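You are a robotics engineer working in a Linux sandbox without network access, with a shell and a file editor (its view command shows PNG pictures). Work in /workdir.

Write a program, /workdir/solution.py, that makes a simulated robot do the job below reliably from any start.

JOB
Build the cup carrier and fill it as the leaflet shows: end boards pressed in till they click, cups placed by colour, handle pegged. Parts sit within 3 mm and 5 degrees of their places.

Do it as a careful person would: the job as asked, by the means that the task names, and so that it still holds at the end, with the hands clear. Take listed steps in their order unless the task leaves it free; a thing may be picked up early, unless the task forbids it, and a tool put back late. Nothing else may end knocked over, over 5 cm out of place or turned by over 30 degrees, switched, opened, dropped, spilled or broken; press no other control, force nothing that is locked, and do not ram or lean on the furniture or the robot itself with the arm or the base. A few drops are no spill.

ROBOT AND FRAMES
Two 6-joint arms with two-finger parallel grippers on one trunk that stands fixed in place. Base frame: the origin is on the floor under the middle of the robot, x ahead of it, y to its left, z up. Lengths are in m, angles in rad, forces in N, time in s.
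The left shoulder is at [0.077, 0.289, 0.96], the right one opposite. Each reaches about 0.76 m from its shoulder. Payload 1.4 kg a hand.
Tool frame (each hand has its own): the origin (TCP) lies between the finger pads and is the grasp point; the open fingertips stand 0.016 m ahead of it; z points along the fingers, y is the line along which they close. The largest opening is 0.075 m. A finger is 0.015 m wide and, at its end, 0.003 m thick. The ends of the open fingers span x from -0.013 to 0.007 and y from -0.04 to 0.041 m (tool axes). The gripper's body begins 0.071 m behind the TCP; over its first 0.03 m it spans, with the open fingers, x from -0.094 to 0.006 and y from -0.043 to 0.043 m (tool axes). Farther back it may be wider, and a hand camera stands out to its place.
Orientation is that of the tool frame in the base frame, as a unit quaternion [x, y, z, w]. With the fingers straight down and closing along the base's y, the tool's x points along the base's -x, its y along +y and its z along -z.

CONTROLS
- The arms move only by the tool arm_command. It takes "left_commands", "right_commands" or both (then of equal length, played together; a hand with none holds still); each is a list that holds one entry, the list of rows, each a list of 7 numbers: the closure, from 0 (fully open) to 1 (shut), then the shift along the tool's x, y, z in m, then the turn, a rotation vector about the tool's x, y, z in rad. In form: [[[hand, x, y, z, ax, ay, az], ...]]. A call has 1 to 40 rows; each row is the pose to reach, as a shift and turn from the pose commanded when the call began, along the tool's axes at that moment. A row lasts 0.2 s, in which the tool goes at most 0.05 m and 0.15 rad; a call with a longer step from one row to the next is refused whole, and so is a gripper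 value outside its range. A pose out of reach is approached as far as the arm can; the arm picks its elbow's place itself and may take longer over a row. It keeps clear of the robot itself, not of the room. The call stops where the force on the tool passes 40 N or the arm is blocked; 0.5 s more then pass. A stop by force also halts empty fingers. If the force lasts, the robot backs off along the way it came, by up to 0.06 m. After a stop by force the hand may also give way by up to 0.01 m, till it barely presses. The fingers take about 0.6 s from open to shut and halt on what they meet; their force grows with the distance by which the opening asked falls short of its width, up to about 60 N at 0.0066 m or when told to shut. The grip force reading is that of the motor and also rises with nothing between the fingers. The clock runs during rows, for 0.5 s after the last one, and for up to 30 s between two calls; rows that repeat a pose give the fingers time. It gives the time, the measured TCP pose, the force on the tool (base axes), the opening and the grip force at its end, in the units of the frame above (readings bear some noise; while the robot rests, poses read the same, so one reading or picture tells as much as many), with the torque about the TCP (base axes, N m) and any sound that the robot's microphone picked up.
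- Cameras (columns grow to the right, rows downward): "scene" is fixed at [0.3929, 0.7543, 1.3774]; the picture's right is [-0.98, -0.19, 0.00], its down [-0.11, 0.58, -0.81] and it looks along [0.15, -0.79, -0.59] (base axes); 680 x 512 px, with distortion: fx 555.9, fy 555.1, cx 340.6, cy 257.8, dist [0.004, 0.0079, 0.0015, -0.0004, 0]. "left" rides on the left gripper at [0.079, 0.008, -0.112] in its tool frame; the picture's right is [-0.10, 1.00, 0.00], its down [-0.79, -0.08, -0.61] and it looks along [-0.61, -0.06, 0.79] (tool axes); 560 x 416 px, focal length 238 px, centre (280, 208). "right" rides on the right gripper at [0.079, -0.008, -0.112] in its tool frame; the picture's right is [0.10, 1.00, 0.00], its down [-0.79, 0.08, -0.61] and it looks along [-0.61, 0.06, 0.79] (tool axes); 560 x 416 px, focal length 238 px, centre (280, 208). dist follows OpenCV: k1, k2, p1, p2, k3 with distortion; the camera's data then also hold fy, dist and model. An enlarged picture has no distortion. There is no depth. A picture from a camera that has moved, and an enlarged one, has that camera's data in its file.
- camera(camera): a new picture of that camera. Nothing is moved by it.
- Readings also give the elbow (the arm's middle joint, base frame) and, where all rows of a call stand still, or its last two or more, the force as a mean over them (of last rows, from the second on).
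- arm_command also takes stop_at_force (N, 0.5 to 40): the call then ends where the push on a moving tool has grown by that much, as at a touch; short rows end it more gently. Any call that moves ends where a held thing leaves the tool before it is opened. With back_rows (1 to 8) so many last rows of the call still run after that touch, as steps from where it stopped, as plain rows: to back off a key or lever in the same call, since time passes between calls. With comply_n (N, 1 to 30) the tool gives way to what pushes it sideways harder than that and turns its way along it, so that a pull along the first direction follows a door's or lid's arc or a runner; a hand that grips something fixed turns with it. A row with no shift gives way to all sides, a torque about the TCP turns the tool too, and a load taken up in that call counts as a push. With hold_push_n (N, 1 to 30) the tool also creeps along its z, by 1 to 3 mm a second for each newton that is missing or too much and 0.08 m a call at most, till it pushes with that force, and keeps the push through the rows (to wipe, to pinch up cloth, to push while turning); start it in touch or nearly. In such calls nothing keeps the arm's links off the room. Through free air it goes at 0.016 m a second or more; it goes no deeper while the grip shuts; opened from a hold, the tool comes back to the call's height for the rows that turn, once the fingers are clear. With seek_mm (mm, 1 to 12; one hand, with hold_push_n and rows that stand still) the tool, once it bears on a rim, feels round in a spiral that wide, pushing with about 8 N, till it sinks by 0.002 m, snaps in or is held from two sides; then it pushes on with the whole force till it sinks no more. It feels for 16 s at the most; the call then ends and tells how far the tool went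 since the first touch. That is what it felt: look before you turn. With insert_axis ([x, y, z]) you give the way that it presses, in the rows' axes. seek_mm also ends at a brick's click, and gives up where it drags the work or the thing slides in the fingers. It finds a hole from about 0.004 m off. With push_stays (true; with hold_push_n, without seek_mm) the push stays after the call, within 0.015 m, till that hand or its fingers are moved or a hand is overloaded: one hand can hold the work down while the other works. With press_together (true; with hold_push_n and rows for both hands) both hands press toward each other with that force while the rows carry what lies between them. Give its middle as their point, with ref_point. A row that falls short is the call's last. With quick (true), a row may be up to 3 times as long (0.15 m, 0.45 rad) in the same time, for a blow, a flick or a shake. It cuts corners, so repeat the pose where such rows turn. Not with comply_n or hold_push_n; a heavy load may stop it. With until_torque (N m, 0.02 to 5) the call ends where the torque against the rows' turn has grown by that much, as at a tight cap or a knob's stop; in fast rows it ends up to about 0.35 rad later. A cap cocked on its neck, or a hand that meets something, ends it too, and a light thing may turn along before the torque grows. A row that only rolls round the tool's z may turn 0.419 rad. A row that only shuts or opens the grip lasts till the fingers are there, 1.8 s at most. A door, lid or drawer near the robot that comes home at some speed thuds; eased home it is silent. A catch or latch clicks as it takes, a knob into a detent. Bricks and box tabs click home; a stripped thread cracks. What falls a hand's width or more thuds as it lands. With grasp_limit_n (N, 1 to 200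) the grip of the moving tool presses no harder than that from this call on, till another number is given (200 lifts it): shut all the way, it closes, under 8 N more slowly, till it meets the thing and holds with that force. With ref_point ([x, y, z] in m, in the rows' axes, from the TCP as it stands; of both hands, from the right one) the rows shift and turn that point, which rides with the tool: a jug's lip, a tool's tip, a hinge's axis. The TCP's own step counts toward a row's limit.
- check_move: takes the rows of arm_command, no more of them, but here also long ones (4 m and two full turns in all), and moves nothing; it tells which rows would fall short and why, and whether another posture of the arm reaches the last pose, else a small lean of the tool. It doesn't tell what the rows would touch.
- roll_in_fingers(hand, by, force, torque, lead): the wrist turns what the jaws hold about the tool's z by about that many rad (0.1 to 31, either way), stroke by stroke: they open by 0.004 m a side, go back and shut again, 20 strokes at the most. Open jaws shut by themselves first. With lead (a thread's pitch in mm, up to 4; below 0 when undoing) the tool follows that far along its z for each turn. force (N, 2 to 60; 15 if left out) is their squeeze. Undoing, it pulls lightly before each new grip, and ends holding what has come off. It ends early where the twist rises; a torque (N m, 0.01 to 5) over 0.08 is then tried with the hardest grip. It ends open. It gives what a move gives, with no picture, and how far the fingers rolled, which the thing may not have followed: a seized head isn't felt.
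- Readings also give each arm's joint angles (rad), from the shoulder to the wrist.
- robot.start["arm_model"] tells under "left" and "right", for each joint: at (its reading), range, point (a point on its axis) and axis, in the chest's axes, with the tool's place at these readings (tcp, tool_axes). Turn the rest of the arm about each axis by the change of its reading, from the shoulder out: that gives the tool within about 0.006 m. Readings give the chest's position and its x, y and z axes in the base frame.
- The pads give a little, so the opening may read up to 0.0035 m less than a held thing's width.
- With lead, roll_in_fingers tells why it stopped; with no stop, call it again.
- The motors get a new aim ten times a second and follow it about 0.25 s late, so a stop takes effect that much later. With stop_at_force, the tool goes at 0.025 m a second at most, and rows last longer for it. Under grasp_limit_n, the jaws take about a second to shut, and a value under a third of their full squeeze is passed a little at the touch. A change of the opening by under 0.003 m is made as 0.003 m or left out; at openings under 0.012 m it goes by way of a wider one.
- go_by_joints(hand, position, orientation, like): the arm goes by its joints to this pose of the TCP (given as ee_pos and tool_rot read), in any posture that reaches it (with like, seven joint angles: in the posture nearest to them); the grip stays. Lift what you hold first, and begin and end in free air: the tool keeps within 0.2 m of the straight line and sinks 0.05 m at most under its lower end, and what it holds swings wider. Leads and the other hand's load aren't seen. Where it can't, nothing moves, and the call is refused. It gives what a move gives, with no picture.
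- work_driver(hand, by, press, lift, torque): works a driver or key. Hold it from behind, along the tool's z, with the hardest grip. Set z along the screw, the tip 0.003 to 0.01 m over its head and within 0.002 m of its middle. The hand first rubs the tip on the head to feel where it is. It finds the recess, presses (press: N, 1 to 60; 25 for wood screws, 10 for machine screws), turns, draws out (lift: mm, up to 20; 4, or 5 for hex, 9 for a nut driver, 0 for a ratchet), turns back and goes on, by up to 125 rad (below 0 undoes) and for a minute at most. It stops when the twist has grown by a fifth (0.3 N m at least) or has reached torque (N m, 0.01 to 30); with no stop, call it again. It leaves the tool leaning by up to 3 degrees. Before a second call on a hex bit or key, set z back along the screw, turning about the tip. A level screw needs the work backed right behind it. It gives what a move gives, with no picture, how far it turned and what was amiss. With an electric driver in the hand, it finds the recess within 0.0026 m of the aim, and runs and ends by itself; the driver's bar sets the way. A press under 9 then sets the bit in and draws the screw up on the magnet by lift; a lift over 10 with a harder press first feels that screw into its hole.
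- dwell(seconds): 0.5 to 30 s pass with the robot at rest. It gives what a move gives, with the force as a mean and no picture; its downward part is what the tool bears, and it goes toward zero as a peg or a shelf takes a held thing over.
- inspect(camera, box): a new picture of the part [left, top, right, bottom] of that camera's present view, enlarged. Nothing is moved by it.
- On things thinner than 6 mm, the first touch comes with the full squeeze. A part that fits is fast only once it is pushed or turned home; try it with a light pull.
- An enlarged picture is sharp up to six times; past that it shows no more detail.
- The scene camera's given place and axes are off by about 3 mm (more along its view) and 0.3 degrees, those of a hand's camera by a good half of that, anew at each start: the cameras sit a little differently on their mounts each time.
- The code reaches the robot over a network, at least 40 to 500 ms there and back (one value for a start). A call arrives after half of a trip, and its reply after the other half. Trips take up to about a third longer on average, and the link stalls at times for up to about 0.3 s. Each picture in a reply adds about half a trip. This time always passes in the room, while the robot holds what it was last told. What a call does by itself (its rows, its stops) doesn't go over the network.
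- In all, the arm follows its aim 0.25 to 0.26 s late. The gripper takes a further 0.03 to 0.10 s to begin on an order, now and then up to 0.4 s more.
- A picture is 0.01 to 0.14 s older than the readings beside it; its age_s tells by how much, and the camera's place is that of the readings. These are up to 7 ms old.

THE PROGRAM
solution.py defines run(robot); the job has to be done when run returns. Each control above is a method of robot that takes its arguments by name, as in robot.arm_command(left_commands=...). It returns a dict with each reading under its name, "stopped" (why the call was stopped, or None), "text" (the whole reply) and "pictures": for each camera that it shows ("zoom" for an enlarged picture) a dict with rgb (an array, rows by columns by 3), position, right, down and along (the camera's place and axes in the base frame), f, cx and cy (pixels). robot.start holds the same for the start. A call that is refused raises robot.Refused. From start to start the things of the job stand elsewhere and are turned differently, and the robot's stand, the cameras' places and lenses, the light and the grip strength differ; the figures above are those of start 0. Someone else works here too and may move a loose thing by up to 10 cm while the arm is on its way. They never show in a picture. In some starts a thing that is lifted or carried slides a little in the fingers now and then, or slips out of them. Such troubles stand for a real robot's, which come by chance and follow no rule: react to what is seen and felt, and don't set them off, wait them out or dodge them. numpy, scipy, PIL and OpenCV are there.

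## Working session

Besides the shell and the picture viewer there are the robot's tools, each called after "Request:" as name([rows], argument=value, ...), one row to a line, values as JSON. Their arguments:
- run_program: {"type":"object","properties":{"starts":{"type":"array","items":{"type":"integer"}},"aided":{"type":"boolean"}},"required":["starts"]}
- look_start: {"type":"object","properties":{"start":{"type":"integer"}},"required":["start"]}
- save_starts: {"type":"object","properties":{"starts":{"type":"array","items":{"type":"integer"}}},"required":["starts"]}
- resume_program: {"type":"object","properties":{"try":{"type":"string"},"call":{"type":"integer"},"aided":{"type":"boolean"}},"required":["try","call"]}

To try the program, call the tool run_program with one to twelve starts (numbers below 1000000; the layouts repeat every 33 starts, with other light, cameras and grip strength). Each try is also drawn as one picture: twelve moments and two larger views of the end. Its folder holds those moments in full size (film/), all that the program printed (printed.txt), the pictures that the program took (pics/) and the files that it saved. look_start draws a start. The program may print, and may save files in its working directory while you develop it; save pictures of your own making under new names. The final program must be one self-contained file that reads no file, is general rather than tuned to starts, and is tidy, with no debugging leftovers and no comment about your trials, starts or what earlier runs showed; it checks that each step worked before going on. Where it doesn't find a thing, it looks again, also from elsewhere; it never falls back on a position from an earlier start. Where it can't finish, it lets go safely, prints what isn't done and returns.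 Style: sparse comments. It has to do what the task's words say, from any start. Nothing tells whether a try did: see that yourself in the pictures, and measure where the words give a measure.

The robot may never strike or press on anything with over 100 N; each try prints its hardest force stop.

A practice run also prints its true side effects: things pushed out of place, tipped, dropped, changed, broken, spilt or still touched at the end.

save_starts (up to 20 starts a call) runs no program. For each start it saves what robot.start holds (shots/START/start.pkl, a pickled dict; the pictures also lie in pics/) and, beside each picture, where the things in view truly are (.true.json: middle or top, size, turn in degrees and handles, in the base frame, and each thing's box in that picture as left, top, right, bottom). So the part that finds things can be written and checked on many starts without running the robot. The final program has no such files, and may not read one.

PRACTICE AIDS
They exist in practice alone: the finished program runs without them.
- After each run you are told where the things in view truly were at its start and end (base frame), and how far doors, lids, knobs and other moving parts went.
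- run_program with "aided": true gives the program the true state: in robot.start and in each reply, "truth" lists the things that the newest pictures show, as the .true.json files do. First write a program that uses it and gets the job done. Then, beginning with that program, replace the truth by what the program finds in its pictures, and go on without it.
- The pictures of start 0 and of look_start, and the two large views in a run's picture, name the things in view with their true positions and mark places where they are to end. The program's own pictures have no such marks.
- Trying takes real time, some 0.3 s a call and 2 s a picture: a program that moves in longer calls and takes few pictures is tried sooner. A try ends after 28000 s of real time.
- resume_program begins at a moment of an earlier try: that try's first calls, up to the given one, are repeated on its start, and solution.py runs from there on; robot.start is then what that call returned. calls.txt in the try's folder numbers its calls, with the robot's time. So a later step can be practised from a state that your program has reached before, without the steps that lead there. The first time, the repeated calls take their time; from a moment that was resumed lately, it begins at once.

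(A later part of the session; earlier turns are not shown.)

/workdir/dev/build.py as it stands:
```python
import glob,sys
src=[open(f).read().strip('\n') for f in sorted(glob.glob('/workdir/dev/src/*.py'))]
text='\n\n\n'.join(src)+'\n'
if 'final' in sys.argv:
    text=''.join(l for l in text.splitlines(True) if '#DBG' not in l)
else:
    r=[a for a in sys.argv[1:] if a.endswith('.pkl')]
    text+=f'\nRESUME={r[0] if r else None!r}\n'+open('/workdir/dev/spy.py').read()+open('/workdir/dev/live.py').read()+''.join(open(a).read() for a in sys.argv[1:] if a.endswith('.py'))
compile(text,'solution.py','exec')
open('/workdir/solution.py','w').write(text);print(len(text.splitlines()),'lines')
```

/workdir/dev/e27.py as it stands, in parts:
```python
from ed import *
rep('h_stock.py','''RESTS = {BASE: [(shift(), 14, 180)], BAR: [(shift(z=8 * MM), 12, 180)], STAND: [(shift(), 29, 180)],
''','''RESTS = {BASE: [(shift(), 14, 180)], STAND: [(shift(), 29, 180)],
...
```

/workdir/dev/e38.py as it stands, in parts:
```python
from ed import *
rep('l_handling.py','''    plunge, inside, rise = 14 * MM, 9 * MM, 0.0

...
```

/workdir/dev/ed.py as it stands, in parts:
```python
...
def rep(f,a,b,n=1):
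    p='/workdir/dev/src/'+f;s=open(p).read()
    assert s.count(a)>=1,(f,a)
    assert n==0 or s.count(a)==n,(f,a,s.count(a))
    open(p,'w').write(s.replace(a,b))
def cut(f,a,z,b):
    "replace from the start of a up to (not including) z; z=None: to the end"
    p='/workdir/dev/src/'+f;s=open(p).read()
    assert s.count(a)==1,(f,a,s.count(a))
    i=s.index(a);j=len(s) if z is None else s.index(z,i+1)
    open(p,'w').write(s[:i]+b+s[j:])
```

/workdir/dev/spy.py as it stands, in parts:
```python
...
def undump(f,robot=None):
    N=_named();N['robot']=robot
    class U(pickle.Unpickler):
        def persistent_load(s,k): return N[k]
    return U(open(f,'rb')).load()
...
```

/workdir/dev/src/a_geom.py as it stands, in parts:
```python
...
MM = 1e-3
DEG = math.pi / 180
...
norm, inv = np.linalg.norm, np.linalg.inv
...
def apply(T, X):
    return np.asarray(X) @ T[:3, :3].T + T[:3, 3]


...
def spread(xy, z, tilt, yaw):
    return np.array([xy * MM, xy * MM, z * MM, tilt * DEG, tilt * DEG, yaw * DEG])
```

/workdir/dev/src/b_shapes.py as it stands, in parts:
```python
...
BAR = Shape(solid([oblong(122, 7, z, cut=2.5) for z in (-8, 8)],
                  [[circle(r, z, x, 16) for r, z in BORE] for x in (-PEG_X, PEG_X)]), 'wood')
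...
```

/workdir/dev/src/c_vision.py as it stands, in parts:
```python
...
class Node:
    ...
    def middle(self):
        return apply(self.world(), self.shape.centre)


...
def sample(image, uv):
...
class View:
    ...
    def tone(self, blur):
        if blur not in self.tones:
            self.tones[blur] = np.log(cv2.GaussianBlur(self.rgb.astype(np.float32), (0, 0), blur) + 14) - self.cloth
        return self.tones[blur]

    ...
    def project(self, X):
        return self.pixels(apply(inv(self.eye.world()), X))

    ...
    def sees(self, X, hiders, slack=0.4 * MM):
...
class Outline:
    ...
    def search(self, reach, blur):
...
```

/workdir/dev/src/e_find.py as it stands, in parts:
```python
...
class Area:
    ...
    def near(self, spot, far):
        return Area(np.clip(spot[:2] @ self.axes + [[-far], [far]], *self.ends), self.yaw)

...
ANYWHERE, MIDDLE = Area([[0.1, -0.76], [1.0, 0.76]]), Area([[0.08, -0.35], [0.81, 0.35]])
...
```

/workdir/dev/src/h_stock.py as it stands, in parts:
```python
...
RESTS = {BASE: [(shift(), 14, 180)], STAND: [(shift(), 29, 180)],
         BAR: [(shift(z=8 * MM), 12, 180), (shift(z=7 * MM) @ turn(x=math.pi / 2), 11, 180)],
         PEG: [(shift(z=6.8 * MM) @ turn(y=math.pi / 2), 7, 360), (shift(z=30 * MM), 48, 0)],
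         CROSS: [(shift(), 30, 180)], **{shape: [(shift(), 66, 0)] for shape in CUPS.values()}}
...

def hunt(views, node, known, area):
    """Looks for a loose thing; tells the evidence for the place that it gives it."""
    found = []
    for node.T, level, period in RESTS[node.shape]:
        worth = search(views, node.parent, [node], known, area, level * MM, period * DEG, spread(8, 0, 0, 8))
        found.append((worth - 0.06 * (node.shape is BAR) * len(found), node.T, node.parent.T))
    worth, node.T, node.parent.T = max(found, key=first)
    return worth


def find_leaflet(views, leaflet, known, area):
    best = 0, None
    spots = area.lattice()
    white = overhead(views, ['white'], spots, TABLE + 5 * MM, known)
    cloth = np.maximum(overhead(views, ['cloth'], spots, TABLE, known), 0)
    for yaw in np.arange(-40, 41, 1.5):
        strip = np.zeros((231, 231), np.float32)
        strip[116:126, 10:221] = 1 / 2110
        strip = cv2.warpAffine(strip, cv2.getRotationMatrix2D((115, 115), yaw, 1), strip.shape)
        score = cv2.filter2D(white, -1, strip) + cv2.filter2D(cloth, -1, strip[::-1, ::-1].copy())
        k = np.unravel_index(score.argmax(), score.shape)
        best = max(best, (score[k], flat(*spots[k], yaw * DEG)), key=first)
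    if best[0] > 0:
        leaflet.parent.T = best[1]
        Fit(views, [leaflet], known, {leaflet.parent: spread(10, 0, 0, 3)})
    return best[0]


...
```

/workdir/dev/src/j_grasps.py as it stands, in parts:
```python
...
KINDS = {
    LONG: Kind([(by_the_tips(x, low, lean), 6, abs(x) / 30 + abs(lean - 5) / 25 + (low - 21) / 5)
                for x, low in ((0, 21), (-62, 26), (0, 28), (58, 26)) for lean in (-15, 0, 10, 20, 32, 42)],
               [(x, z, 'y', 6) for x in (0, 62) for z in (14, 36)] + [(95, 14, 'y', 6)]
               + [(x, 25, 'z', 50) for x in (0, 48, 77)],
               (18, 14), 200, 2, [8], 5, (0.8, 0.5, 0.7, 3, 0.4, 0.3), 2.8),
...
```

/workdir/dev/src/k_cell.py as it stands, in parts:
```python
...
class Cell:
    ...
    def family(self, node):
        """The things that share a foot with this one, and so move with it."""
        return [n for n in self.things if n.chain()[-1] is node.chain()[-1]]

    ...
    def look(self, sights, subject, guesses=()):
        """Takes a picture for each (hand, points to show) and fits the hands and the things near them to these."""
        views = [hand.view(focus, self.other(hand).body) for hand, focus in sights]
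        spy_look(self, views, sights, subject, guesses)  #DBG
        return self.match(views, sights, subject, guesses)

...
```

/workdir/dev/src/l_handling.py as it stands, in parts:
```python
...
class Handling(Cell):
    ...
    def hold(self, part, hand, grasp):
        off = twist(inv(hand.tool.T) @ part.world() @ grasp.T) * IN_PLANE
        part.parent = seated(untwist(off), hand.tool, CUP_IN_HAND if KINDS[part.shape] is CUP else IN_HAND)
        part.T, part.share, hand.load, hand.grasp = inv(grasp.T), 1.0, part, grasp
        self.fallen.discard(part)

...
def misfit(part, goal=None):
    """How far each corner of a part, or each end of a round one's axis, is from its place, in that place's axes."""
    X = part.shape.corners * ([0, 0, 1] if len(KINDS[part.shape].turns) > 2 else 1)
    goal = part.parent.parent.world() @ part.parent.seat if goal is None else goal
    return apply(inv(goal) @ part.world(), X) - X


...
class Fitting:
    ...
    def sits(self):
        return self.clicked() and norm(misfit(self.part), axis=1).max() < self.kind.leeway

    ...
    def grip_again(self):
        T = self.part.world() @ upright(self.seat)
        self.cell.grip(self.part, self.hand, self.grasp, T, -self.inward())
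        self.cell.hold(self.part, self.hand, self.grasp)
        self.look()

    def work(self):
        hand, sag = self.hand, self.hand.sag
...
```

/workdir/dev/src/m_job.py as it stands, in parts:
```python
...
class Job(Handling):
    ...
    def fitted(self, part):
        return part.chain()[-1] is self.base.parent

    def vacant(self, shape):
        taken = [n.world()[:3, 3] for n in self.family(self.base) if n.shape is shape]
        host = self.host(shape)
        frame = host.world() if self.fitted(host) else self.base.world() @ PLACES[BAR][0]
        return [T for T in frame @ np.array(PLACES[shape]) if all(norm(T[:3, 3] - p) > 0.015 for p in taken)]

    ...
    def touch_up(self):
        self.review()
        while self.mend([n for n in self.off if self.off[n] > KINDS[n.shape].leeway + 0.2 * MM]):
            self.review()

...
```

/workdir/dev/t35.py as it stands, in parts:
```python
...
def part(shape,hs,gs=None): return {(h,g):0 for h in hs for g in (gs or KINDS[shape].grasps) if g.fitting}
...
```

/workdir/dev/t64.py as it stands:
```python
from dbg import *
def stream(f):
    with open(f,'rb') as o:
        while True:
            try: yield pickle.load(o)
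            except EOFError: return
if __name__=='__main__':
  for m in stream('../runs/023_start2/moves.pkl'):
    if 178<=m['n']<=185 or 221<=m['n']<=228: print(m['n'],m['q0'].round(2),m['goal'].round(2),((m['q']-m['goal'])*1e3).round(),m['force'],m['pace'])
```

```bash
cd /workdir/dev; sed -n 455,589p src/m_job.py
```

```text
        bar_is_loose = self.bar in self.things and self.family(self.bar) == [self.bar]
        if not urgent and bar_is_loose and self.beyond_reach(self.bar) and self.rake(self.bar):
            return None
        picks = {part: self.picks(part) for part in urgent or parts}
        if not any(picks.values()):
            return self.fetch(picks)
        if not urgent and self.drags < 4 and (plan := self.plan_drag(parts, picks)):
            return self.shift_carrier(plan)
        puts = {part: self.puts(part) for part in picks}
        part, (_, hand, grasp, pick, put), direct = self.choose(picks, puts)
        if hand is None or part not in parts:
            if held:
                return self.renew_hold(next(iter(picks[part]))[0])
            if not puts[part] and not urgent:
                raise Failed(f'the place of the {part.name} is out of reach')
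            return self.fetch(picks)
        spy('PLAN', part.name, hand.name, direct, round(_, 1), tw(grasp.T), pick.gap, put.gap, put.joints[0])  #DBG
        host = self.host(part.shape)
        seat = seated(inv(host.world()) @ put.part, host, KINDS[part.shape].play)
        if not held:
            self.take(part, hand, grasp, pick)
        if direct:
            self.put(hand, put, seat)
            if part in self.cups and all(map(self.fitted, self.cups)):
                self.touch_up()
        else:
            self.set_down(hand, put)

    def recover(self, upset):
        """Notes what is lost; where the same trouble keeps coming, the hands make a fresh start."""
        goes = self.count(str(upset))
        if upset.lost and goes >= upset.patience:
            self.lost.append(upset.lost)
        for hand in self.hands:
            if hand.load in self.lost:
                self.empty(hand)
            elif goes > 1 and not hand.load:
                self.park(hand)
        for hand in self.hands:
            if hand.load and goes in (2, 4) and not self.lost and not isinstance(upset, Slid):
                self.renew_hold(hand, goes > 2)

    def left(self):
        return [[part for part in step if not self.fitted(part)] for step in self.steps]

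    def proceed(self):
        """Does one more thing; tells whether that was the last."""
        while self.lost:
            self.find_again(self.lost[0])
            self.lost = [n for n in self.lost if n is not self.lost[0]]
        proud = [n for n in self.family(self.base)[1:] if -(misfit(n) @ KINDS[n.shape].way).mean() > 2.5 * MM]
        if not any(hand.load for hand in self.hands) and self.mend(proud):
            return False
        if parts := next(filter(None, self.left()), None):
            self.advance(parts)
        else:
            self.touch_up()
        return not parts

    def work(self):
        upset = None
        for _ in range(130):
            checkpoint(self)  #DBG
            try:
                if upset:
                    upset, last = None, upset
                    self.recover(last)
                if self.proceed():
                    return
            except Upset as trouble:
                print(trouble)
                spy('UPSET', trouble)  #DBG
                upset = trouble
        raise Failed('it takes too many goes')

    def put_aside(self, hand):
        """Lays what a hand still holds on a free spot of the table, as low as it can, and lets go."""
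        others = [n for n in self.things if n is not hand.load]
        floor, space, plans = Floor(others, self.table), self.space(hand, shy=False), []
        X, hull = apply(inv(hand.tool.T), hand.load.dots()), hull_at(hand.grasp.wide)
        tilts = [hanging(0, 0, 0, heading, lean) @ turn(z=roll * DEG) for heading, lean, roll
                 in itertools.product(range(-90, 91, 30), (0, 25, 50, 70), range(-90, 91, 45))]
        for bonus, tilt in [(5, pose(r=hand.tool.T[:3, :3]))] + [(0, tilt) for tilt in tilts]:
            low = min(apply(tilt, X)[:, 2].min(), apply(tilt, hull)[:, 2].min() - 6 * MM)
            outline = sparse(apply(tilt, X), 0.02)
            places = floor.places([[0.25, -0.5], [0.6, 0.5]], 0.04, [0], outline, 0.025)
            tools = places @ shift(z=-low) @ tilt
            joints, cost = awkwardness(hand, np.stack([tools, shift(z=HOVER) @ tools], 1))
            cost += 100 * (apply(tilt, X)[:, 2].mean() - low) - 80 * floor.room(places, outline) - bonus
            plans += [(cost[k], joints[k], tools[k]) for k in np.argsort(cost)[:3] if cost[k] < np.inf]
        with contextlib.suppress(Upset):
            self.park(self.other(hand))
        for _, joints, tool in sorted(plans, key=first)[:30]:
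            if space.gap(joints[0], hull, 0) > 0.01 and self.try_travel(hand, joints[1]):
                break
        else:
            tool = shift(z=-Relief(others).under(apply(hand.tool.T, np.vstack([X, hull]))).min()) @ hand.tool.T
        hand.slide(tool, 0.2)
        self.empty(hand)

    def finish(self, reviewed):
        """Leaves the hands empty and clear, and says what isn't done."""
        for hand, tidy in itertools.product(self.hands, (self.put_aside, self.empty, self.park)):
            try:
                if hand.load or tidy == self.park:
                    tidy(hand)
            except (Failed, hand.robot.Refused) as trouble:
                print(trouble)
        missing = [part for parts in self.left() for part in parts]
        boards = [n for n in self.things if n.shape is END and n not in missing]
        faults = {'not put in': [part.name for part in missing] if self.steps else ['everything'],
                  'not clicked in': [n.name for n in boards if n not in self.clicked],
                  'off its place': [f'{part.name} by {d / MM:.1f} mm' for part, d in self.off.items() if d > 3 * MM]}
        for fault, names in faults.items():
            if names:
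                print(f'{fault}:', ', '.join(names))
        if not any(faults.values()):
            print('the carrier is built, filled and pegged' if reviewed else 'the last check is not done')

    def empty(self, hand):
        set_free(hand.load)
        self.let_go(hand, min(OPEN, hand.grasp.width + 0.02))


def run(robot):
    job = Job(robot)
    try:
        job.begin()
        job.work()
    except Exception as trouble:
        spy(__import__('traceback').format_exc())  #DBG
        print('giving up:', trouble)
        job.finish(False)
    else:
        job.finish(True)
```

```bash
cd /workdir/dev; cat > e41.py <<'EOF'
from ed import *
cut('h_stock.py','def hunt(','def find_leaflet(','''def shows_holes(views, foot, known):
    """Whether the upper face of a bar on this foot has the pegs' holes (1), has none (-1) or is too far off (0)."""
    verdict = 0
    for view, end in itertools.product(views, (-1, 1)):
        X = apply(foot, np.linspace([end * 0.085, 0, 0.015], [end * 0.13, 0, 0.015], 46))
        if view.sees(X, known).all():
            uv = view.project(X)
            light = sample(view.tone(0.7), uv).mean(-1)
            dip = np.minimum(np.maximum.accumulate(light), np.maximum.accumulate(light[::-1])[::-1]) - light
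            if dip[10:35].max() > 0.2:
                return 1
            verdict = min(verdict, -int(norm(uv[0] - uv[-1]) > 35))
    return verdict


def hunt(views, node, known, area):
    """Looks for a loose thing; tells the evidence for the place that it gives it."""
    found = []
    for node.T, level, period in RESTS[node.shape]:
        rank = worth = search(views, node.parent, [node], known, area, level * MM, period * DEG, spread(8, 0, 0, 8))
        if node.shape is BAR:
            holes = 0.1 * shows_holes(views, node.parent.T, known)
            rank += -holes - 0.06 if found else holes
        found.append((rank, worth, node.T, node.parent.T))
    _, worth, node.T, node.parent.T = max(found, key=first)
    return worth


''')
rep('l_handling.py',"norm(misfit(self.part), axis=1).max() < self.kind.leeway","norm(misfit(self.part), axis=1).max() < self.cell.leeway(self.part)")
rep('l_handling.py',"""        self.cell.hold(self.part, self.hand, self.grasp)
        self.look()
""","""        self.cell.hold(self.part, self.hand, self.grasp)
        self.part.share = 0
        self.look()
""")
rep('m_job.py',"self.off[n] > KINDS[n.shape].leeway + 0.2 * MM","self.off[n] > self.leeway(n) + 0.2 * MM")
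rep('m_job.py',"""    def vacant(self, shape):
""",'''    def leeway(self, part):
        """Under the bar a cup is hard to get at, so it is left alone a little sooner."""
        return KINDS[part.shape].leeway + 0.5 * MM * (part in self.cups and self.fitted(self.bar))

    def vacant(self, shape):
''')
EOF
python e41.py; grep -n "share" src/*.py; sed -n 40,110p src/k_cell.py; python build.py; cat > t122.py <<'EOF'
from dbg import *
import glob,sys
for f in sorted(glob.glob('../runs/*/find*.pkl')):
    try: views,family,known=undump(f)
    except Exception as e: continue
    node=family[0]
    if node.shape is not BAR or len(family)>1: continue
    was=node.middle().copy()
    area=ANYWHERE.near(node.middle(),0.19)
    w=hunt(views,node,known,area)
    print(f[8:],len(views),was.round(4),'->',round(w,2),node.middle().round(4),shows_holes(views,node.parent.T,known),flush=True)
EOF
OMP_NUM_THREADS=1 timeout 500 python t122.py
```

```text
src/c_vision.py:15:        self.seat, self.share = None, 1.0
src/c_vision.py:282:        """The share of the nodes' edge points that the pictures bear out, and their number."""
src/e_find.py:96:    share, count = fit.support(nodes)
src/e_find.py:99:        share *= ramp(np.concatenate([o.spill() for o in fit.lines if o.node in nodes]).mean(), 0.55, 0.15)
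src/e_find.py:100:    return share * min(1, gain * hues.sum() / (areas.sum() + 1e-6)) * count / (count + 2)
src/k_cell.py:39:        """The things that share a foot with this one, and so move with it."""
src/k_cell.py:118:            shares = [fit.support(nodes, view)[0] for view in views]
src/k_cell.py:120:            merit = np.mean(shares) + 0.5 * (own * count + 5 * np.mean(shares)) / (count + 5) - 2e-4 * fit.cost
src/k_cell.py:121:            return merit, min(shares), fit, {n: n.T for n in free}
src/k_cell.py:130:        share = fit.support([subject])[0]
src/k_cell.py:131:        if held and share < max(0.55, subject.share - 0.05):
src/k_cell.py:134:            if not self.reconsider(views, subject, guesses, bool(held), share):
src/k_cell.py:138:            share = fit.support([subject])[0]
src/k_cell.py:139:        spy('look', [round(v.zoom, 1) for v in views], [round(fit.support(nodes, v)[0], 2) for v in views], round(fit.cost), *[tw(inv(before[h.tool]) @ h.tool.T) for h, _ in sights], [round(t[0], 2) for t in tries], round(share, 2), [round(fit.support([subject], v)[0], 2) for v in views])  #DBG
src/k_cell.py:141:        subject.share = fit.support([subject])[0]
src/k_cell.py:148:                astray = node is subject and fit.support([node])[1] > 15 and subject.share < 0.3
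src/k_cell.py:156:    def reconsider(self, views, part, guesses, held, share):
src/k_cell.py:158:        seat, tries = part.parent, [(share + 0.04 + 0.04 * (held and len(views) < 2), part.parent.T)]
src/k_cell.py:163:            share, count = Fit(views, [part], self.things, {seat: play}, COARSE, prior).support([part])
src/k_cell.py:165:                tries.append((share - norm((inv(home) @ seat.T)[:3, 3]), seat.T))
src/l_handling.py:66:        part.T, part.share, hand.load, hand.grasp = inv(grasp.T), 1.0, part, grasp
src/l_handling.py:104:        foot, was, shares = holder.parent, holder.parent.T, [0, 0]
src/l_handling.py:109:            shares[lifted] = max(shares[lifted], fit.support(family)[0])
src/l_handling.py:111:        spy('along', holder.name, np.round(shares, 2))  #DBG
src/l_handling.py:113:        return shares[0] < min(0.7, shares[1] - 0.08)
src/l_handling.py:279:            self.part.share = 1.0
src/l_handling.py:337:        self.part.share = 0
        return [n for n in self.things if n.chain()[-1] is node.chain()[-1]]

    def space(self, hand, without=(), shy=True):
        things = [n for n in self.things if n not in (*without, hand.load)]
        return Space(hand, things, self.other(hand) if shy else None)

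    def spaces(self, *without):
        return [self.space(hand, without, shy=False) for hand in self.hands]

    def way_to(self, hand, goal):
        """A way with room for the load to slide down in the fingers, or else with less."""
        hulls, space = [hull_at(hand.width)], self.space(hand)
        for droop in (0, DROOP) if hand.load else ():
            hulls.append(np.vstack([hulls[-1], apply(inv(hand.tool.T), hand.load.dots() - droop * EZ)]))
        hull = hulls[len(hulls) // 2]
        legs = route(space, hand.q, goal, hulls[2], [0.012]) if hand.load else None
        legs = legs or route(space, hand.q, goal, hull)
        if legs is None and (apart := space.apart(hand.q, hull)) < 0.01:
            space.shyness += apart - 0.01
            legs = route(space, hand.q, goal, hull)
        return legs

    def follow(self, hand, legs):
        for leg, pace in zip(legs, (0.6, 1, 0.45)):
            if leg:
                start = hand.q
                hand.drive(leg, pace)
                if hand.adrift and leg is legs[1]:
                    with contextlib.suppress(hand.robot.Refused):
                        hand.jump(hand.aim)
                if norm(hand.tool.T[:3, 3] - hand.pose_at(leg[-1])[:3, 3]) > 0.035 and not hand.adrift:
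                    hand.drive(leg[-2::-1] + [start], 0.5)
                    raise Upset(f'the {hand.name} hand was held up on its way')

    def try_travel(self, hand, goal):
        legs = self.way_to(hand, goal)
        if legs is not None:
            spy('travel', hand.name, [len(leg) for leg in legs])  #DBG
            self.follow(hand, legs)
        return legs is not None

    def travel(self, hand, goal):
        hand.slack = between(np.eye(4), hand.slack, 0.6)
        hand.refresh()
        if not (self.try_travel(hand, goal) or self.try_park(self.other(hand)) and self.try_travel(hand, goal)):
            raise Upset(f'the {hand.name} hand has no clear way')

    def try_park(self, hand):
        T = stance(hand, PARKED)
        return norm((hand.tool.T - T)[:3, 3]) < 0.04 or self.try_travel(hand, backward(hand.side, T)[0])

    def park(self, hand):
        if not (self.try_park(hand) or self.try_park(self.other(hand)) and self.try_park(hand)):
            raise Upset(f'the {hand.name} hand has no clear way back')

    def make_room(self, hand, joints):
        space = self.space(hand)
        space.things = space.other
        if min(space.gap(q, hull_at(OPEN), 0) for q in joints) < 0.018:
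            self.park(self.other(hand))

    def look(self, sights, subject, guesses=()):
        """Takes a picture for each (hand, points to show) and fits the hands and the things near them to these."""
        views = [hand.view(focus, self.other(hand).body) for hand, focus in sights]
        spy_look(self, views, sights, subject, guesses)  #DBG
        return self.match(views, sights, subject, guesses)

    def match(self, views, sights, subject, guesses):
        centre = np.vstack([focus for _, focus in sights]).mean(0)
        nodes = [n for n in self.things if n.shape is not LEAFLET and norm(n.middle() - centre) < n.shape.radius + 0.12]
        free = {m: m.play for n in nodes + [hand.tool for hand, _ in sights] for m in n.chain() if m.play is not None}
3025 lines
040_start129/find0040.pkl 1 [ 0.6793 -0.3411  0.738 ] -> 0.85 [ 0.6793 -0.3409  0.738 ] 1
040_start129/find0048.pkl 1 [ 0.6736 -0.3424  0.738 ] -> 0.86 [ 0.6736 -0.3424  0.738 ] 1
040_start129/find0056.pkl 1 [ 0.6669 -0.34    0.738 ] -> 0.86 [ 0.667  -0.3403  0.738 ] 1
040_start129/find0064.pkl 1 [ 0.659  -0.3405  0.738 ] -> 0.86 [ 0.659  -0.3405  0.738 ] 1
040_start129/find0617.pkl 1 [ 0.6336 -0.3443  0.738 ] -> 0.82 [ 0.6337 -0.3443  0.738 ] 1
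040_start129/find0674.pkl 1 [ 0.5952 -0.369   0.738 ] -> 0.82 [ 0.5952 -0.369   0.738 ] 1
043_start122/find0072.pkl 1 [ 0.6122 -0.0509  0.738 ] -> 0.0 [ 0.6122 -0.0509  0.738 ] 0
043_start122/find0074.pkl 2 [ 0.611  -0.0493  0.738 ] -> 0.84 [ 0.6109 -0.0499  0.738 ] 1
043_start123/find0040.pkl 1 [ 0.6871 -0.1895  0.738 ] -> 0.76 [ 0.6871 -0.1895  0.738 ] 1
043_start123/find0527.pkl 1 [ 0.6587 -0.1854  0.738 ] -> 0.82 [ 0.6587 -0.1854  0.738 ] 1
043_start123/find0535.pkl 1 [ 0.6487 -0.1828  0.738 ] -> 0.84 [ 0.6487 -0.1828  0.738 ] 1
043_start124/find0040.pkl 1 [ 0.6284 -0.1815  0.738 ] -> 0.83 [ 0.6284 -0.1815  0.738 ] 1
043_start124/find0048.pkl 1 [ 0.6163 -0.1816  0.738 ] -> 0.81 [ 0.6163 -0.1816  0.738 ] 1
043_start124/find0056.pkl 1 [ 0.6079 -0.1795  0.738 ] -> 0.78 [ 0.608  -0.1795  0.738 ] 1
043_start125/find0040.pkl 1 [ 0.6476 -0.3426  0.738 ] -> 0.86 [ 0.6476 -0.3426  0.738 ] 1
043_start125/find0617.pkl 1 [ 0.6373 -0.3401  0.738 ] -> 0.78 [ 0.6373 -0.3401  0.738 ] 1
043_start125/find0625.pkl 1 [ 0.6271 -0.3404  0.738 ] -> 0.86 [ 0.6271 -0.3404  0.738 ] 1
043_start125/find0653.pkl 1 [ 0.5819 -0.352   0.738 ] -> 0.84 [ 0.5819 -0.352   0.738 ] 1
043_start128/find0040.pkl 1 [ 0.6344 -0.2709  0.738 ] -> 0.86 [ 0.6344 -0.271   0.738 ] 1
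043_start128/find0611.pkl 1 [ 0.6059 -0.2675  0.738 ] -> 0.85 [ 0.6059 -0.2675  0.738 ] 1
043_start130/find0040.pkl 1 [ 0.575  -0.3331  0.738 ] -> 0.84 [ 0.575  -0.3331  0.738 ] 1
043_start131/find0040.pkl 1 [ 0.5809 -0.1252  0.738 ] -> 0.8 [ 0.5809 -0.1252  0.738 ] 1
043_start132/find0040.pkl 1 [ 0.6444 -0.3393  0.738 ] -> 0.8 [ 0.6493 -0.3615  0.738 ] 1
043_start132/find0408.pkl 1 [ 0.6108 -0.3795  0.738 ] -> 0.8 [ 0.6108 -0.3795  0.738 ] 1
043_start133/find0040.pkl 1 [ 0.6075 -0.354   0.737 ] -> 0.7 [ 0.6062 -0.3498  0.738 ] 1
043_start133/find0042.pkl 2 [ 0.6055 -0.351   0.737 ] -> 0.75 [ 0.6058 -0.3495  0.738 ] 1
043_start133/find0636.pkl 1 [ 0.5857 -0.3389  0.737 ] -> 0.68 [ 0.5842 -0.3485  0.738 ] 1
043_start133/find0638.pkl 2 [ 0.5822 -0.3563  0.737 ] -> 0.75 [ 0.5845 -0.3438  0.738 ] 1
043_start133/find0706.pkl 1 [ 0.5235 -0.2576  0.738 ] -> 0.79 [ 0.5233 -0.2575  0.738 ] 1
```

```bash
cd /workdir/dev; ls ../runs/043_start122 | grep -v -E "^(look|find|ck)" ; cat t74.py; cat ../runs/043_start122/printed.txt | tail -20; python unused.py; wc -l ../solution.py; grep -n -E "spy|DBG|checkpoint|truth|open\(|pickle" ../solution.py | grep -v "hand.open\|taker.open\|self.open\|def open" | head; cp -r src bak/src_044
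```

```text
calls.txt
film
film.png
log.txt
moves.pkl
pics
printed.txt
solution.py
truth.pkl
from t64 import *
import os
def final(r):
    L=list(stream(f'{r}/truth.pkl'));last=L[-1];T={}
    for tr in last['truth']:
        for t in tr:T[t['name'],tuple(t['centre'])]=t
    T=list(T.values());b=[t for t in T if t['name']=='carrier base'][0]
    B=flat(*b['centre'][:2],b['yaw']*DEG,0)
    # refine yaw from the wooden parts and pegs
    def loc(B,t):return apply(inv(B),t['centre'])
    nom={'tall tea cup':[(x,y) for x in(-62,0,62) for y in(-31,31)],'long slat':[(0,y) for y in(-62,0,62)],'cross slat':[(x,0) for x in(-31,31)],'end board':[(x,0) for x in(-93,93)],'handle bar':[(0,0)],'handle peg':[(-107,0),(107,0)],'carrier base':[(0,0)]}
    def off(B,t):
        d=loc(B,t)[:2]*1e3-np.array(nom[t['name']]);return d[norm(d,axis=1).argmin()]
    W=[t for t in T if t['name'] in('long slat','cross slat','end board','carrier base') and norm(off(B,t))<5]
    x=least_squares(lambda x:np.r_[np.concatenate([off(B@flat(x[0]*1e-3,x[1]*1e-3,x[2]*DEG,0),t) for t in W]),x],np.zeros(3)).x
    B=B@flat(x[0]*1e-3,x[1]*1e-3,x[2]*DEG,0)
    E=[e for e in last['est'] if e[3]];EB=E[0][1];out=[]
    for t in T:
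        if t['name'] in('tall tea cup','handle bar','handle peg') and norm(off(B,t))<9:
            e=min(E,key=lambda e:norm(e[2]-t['centre']));p=apply(inv(EB),e[2])[:2]*1e3*np.sign(EB[:2,0]@B[:2,0]);d=p-np.array(nom[t['name']]);d=d[norm(d,axis=1).argmin()]
            out.append(f"{e[0].split()[0][0] if 'cup' in e[0] else e[0][-3:]}{norm(off(B,t)):.1f}/{norm(d):.1f}"+(f"t{t['tilt']}" if t['tilt'] else ''))
    return ' '.join(out)
if __name__=='__main__':
  for r in sorted(glob.glob(f'../runs/{sys.argv[1]}_*'),key=lambda s:int(s.split('start')[1])): print(r[8:],final(r))
the left arm was stopped: joint 4 at its end (1 is at the shoulder)
the carrier is built, filled and pegged
2884 lines
bias 2027 {'depth'}
bring_home 2230 {'goes'}
attrs set()
undefined set()
2884 ../solution.py
```

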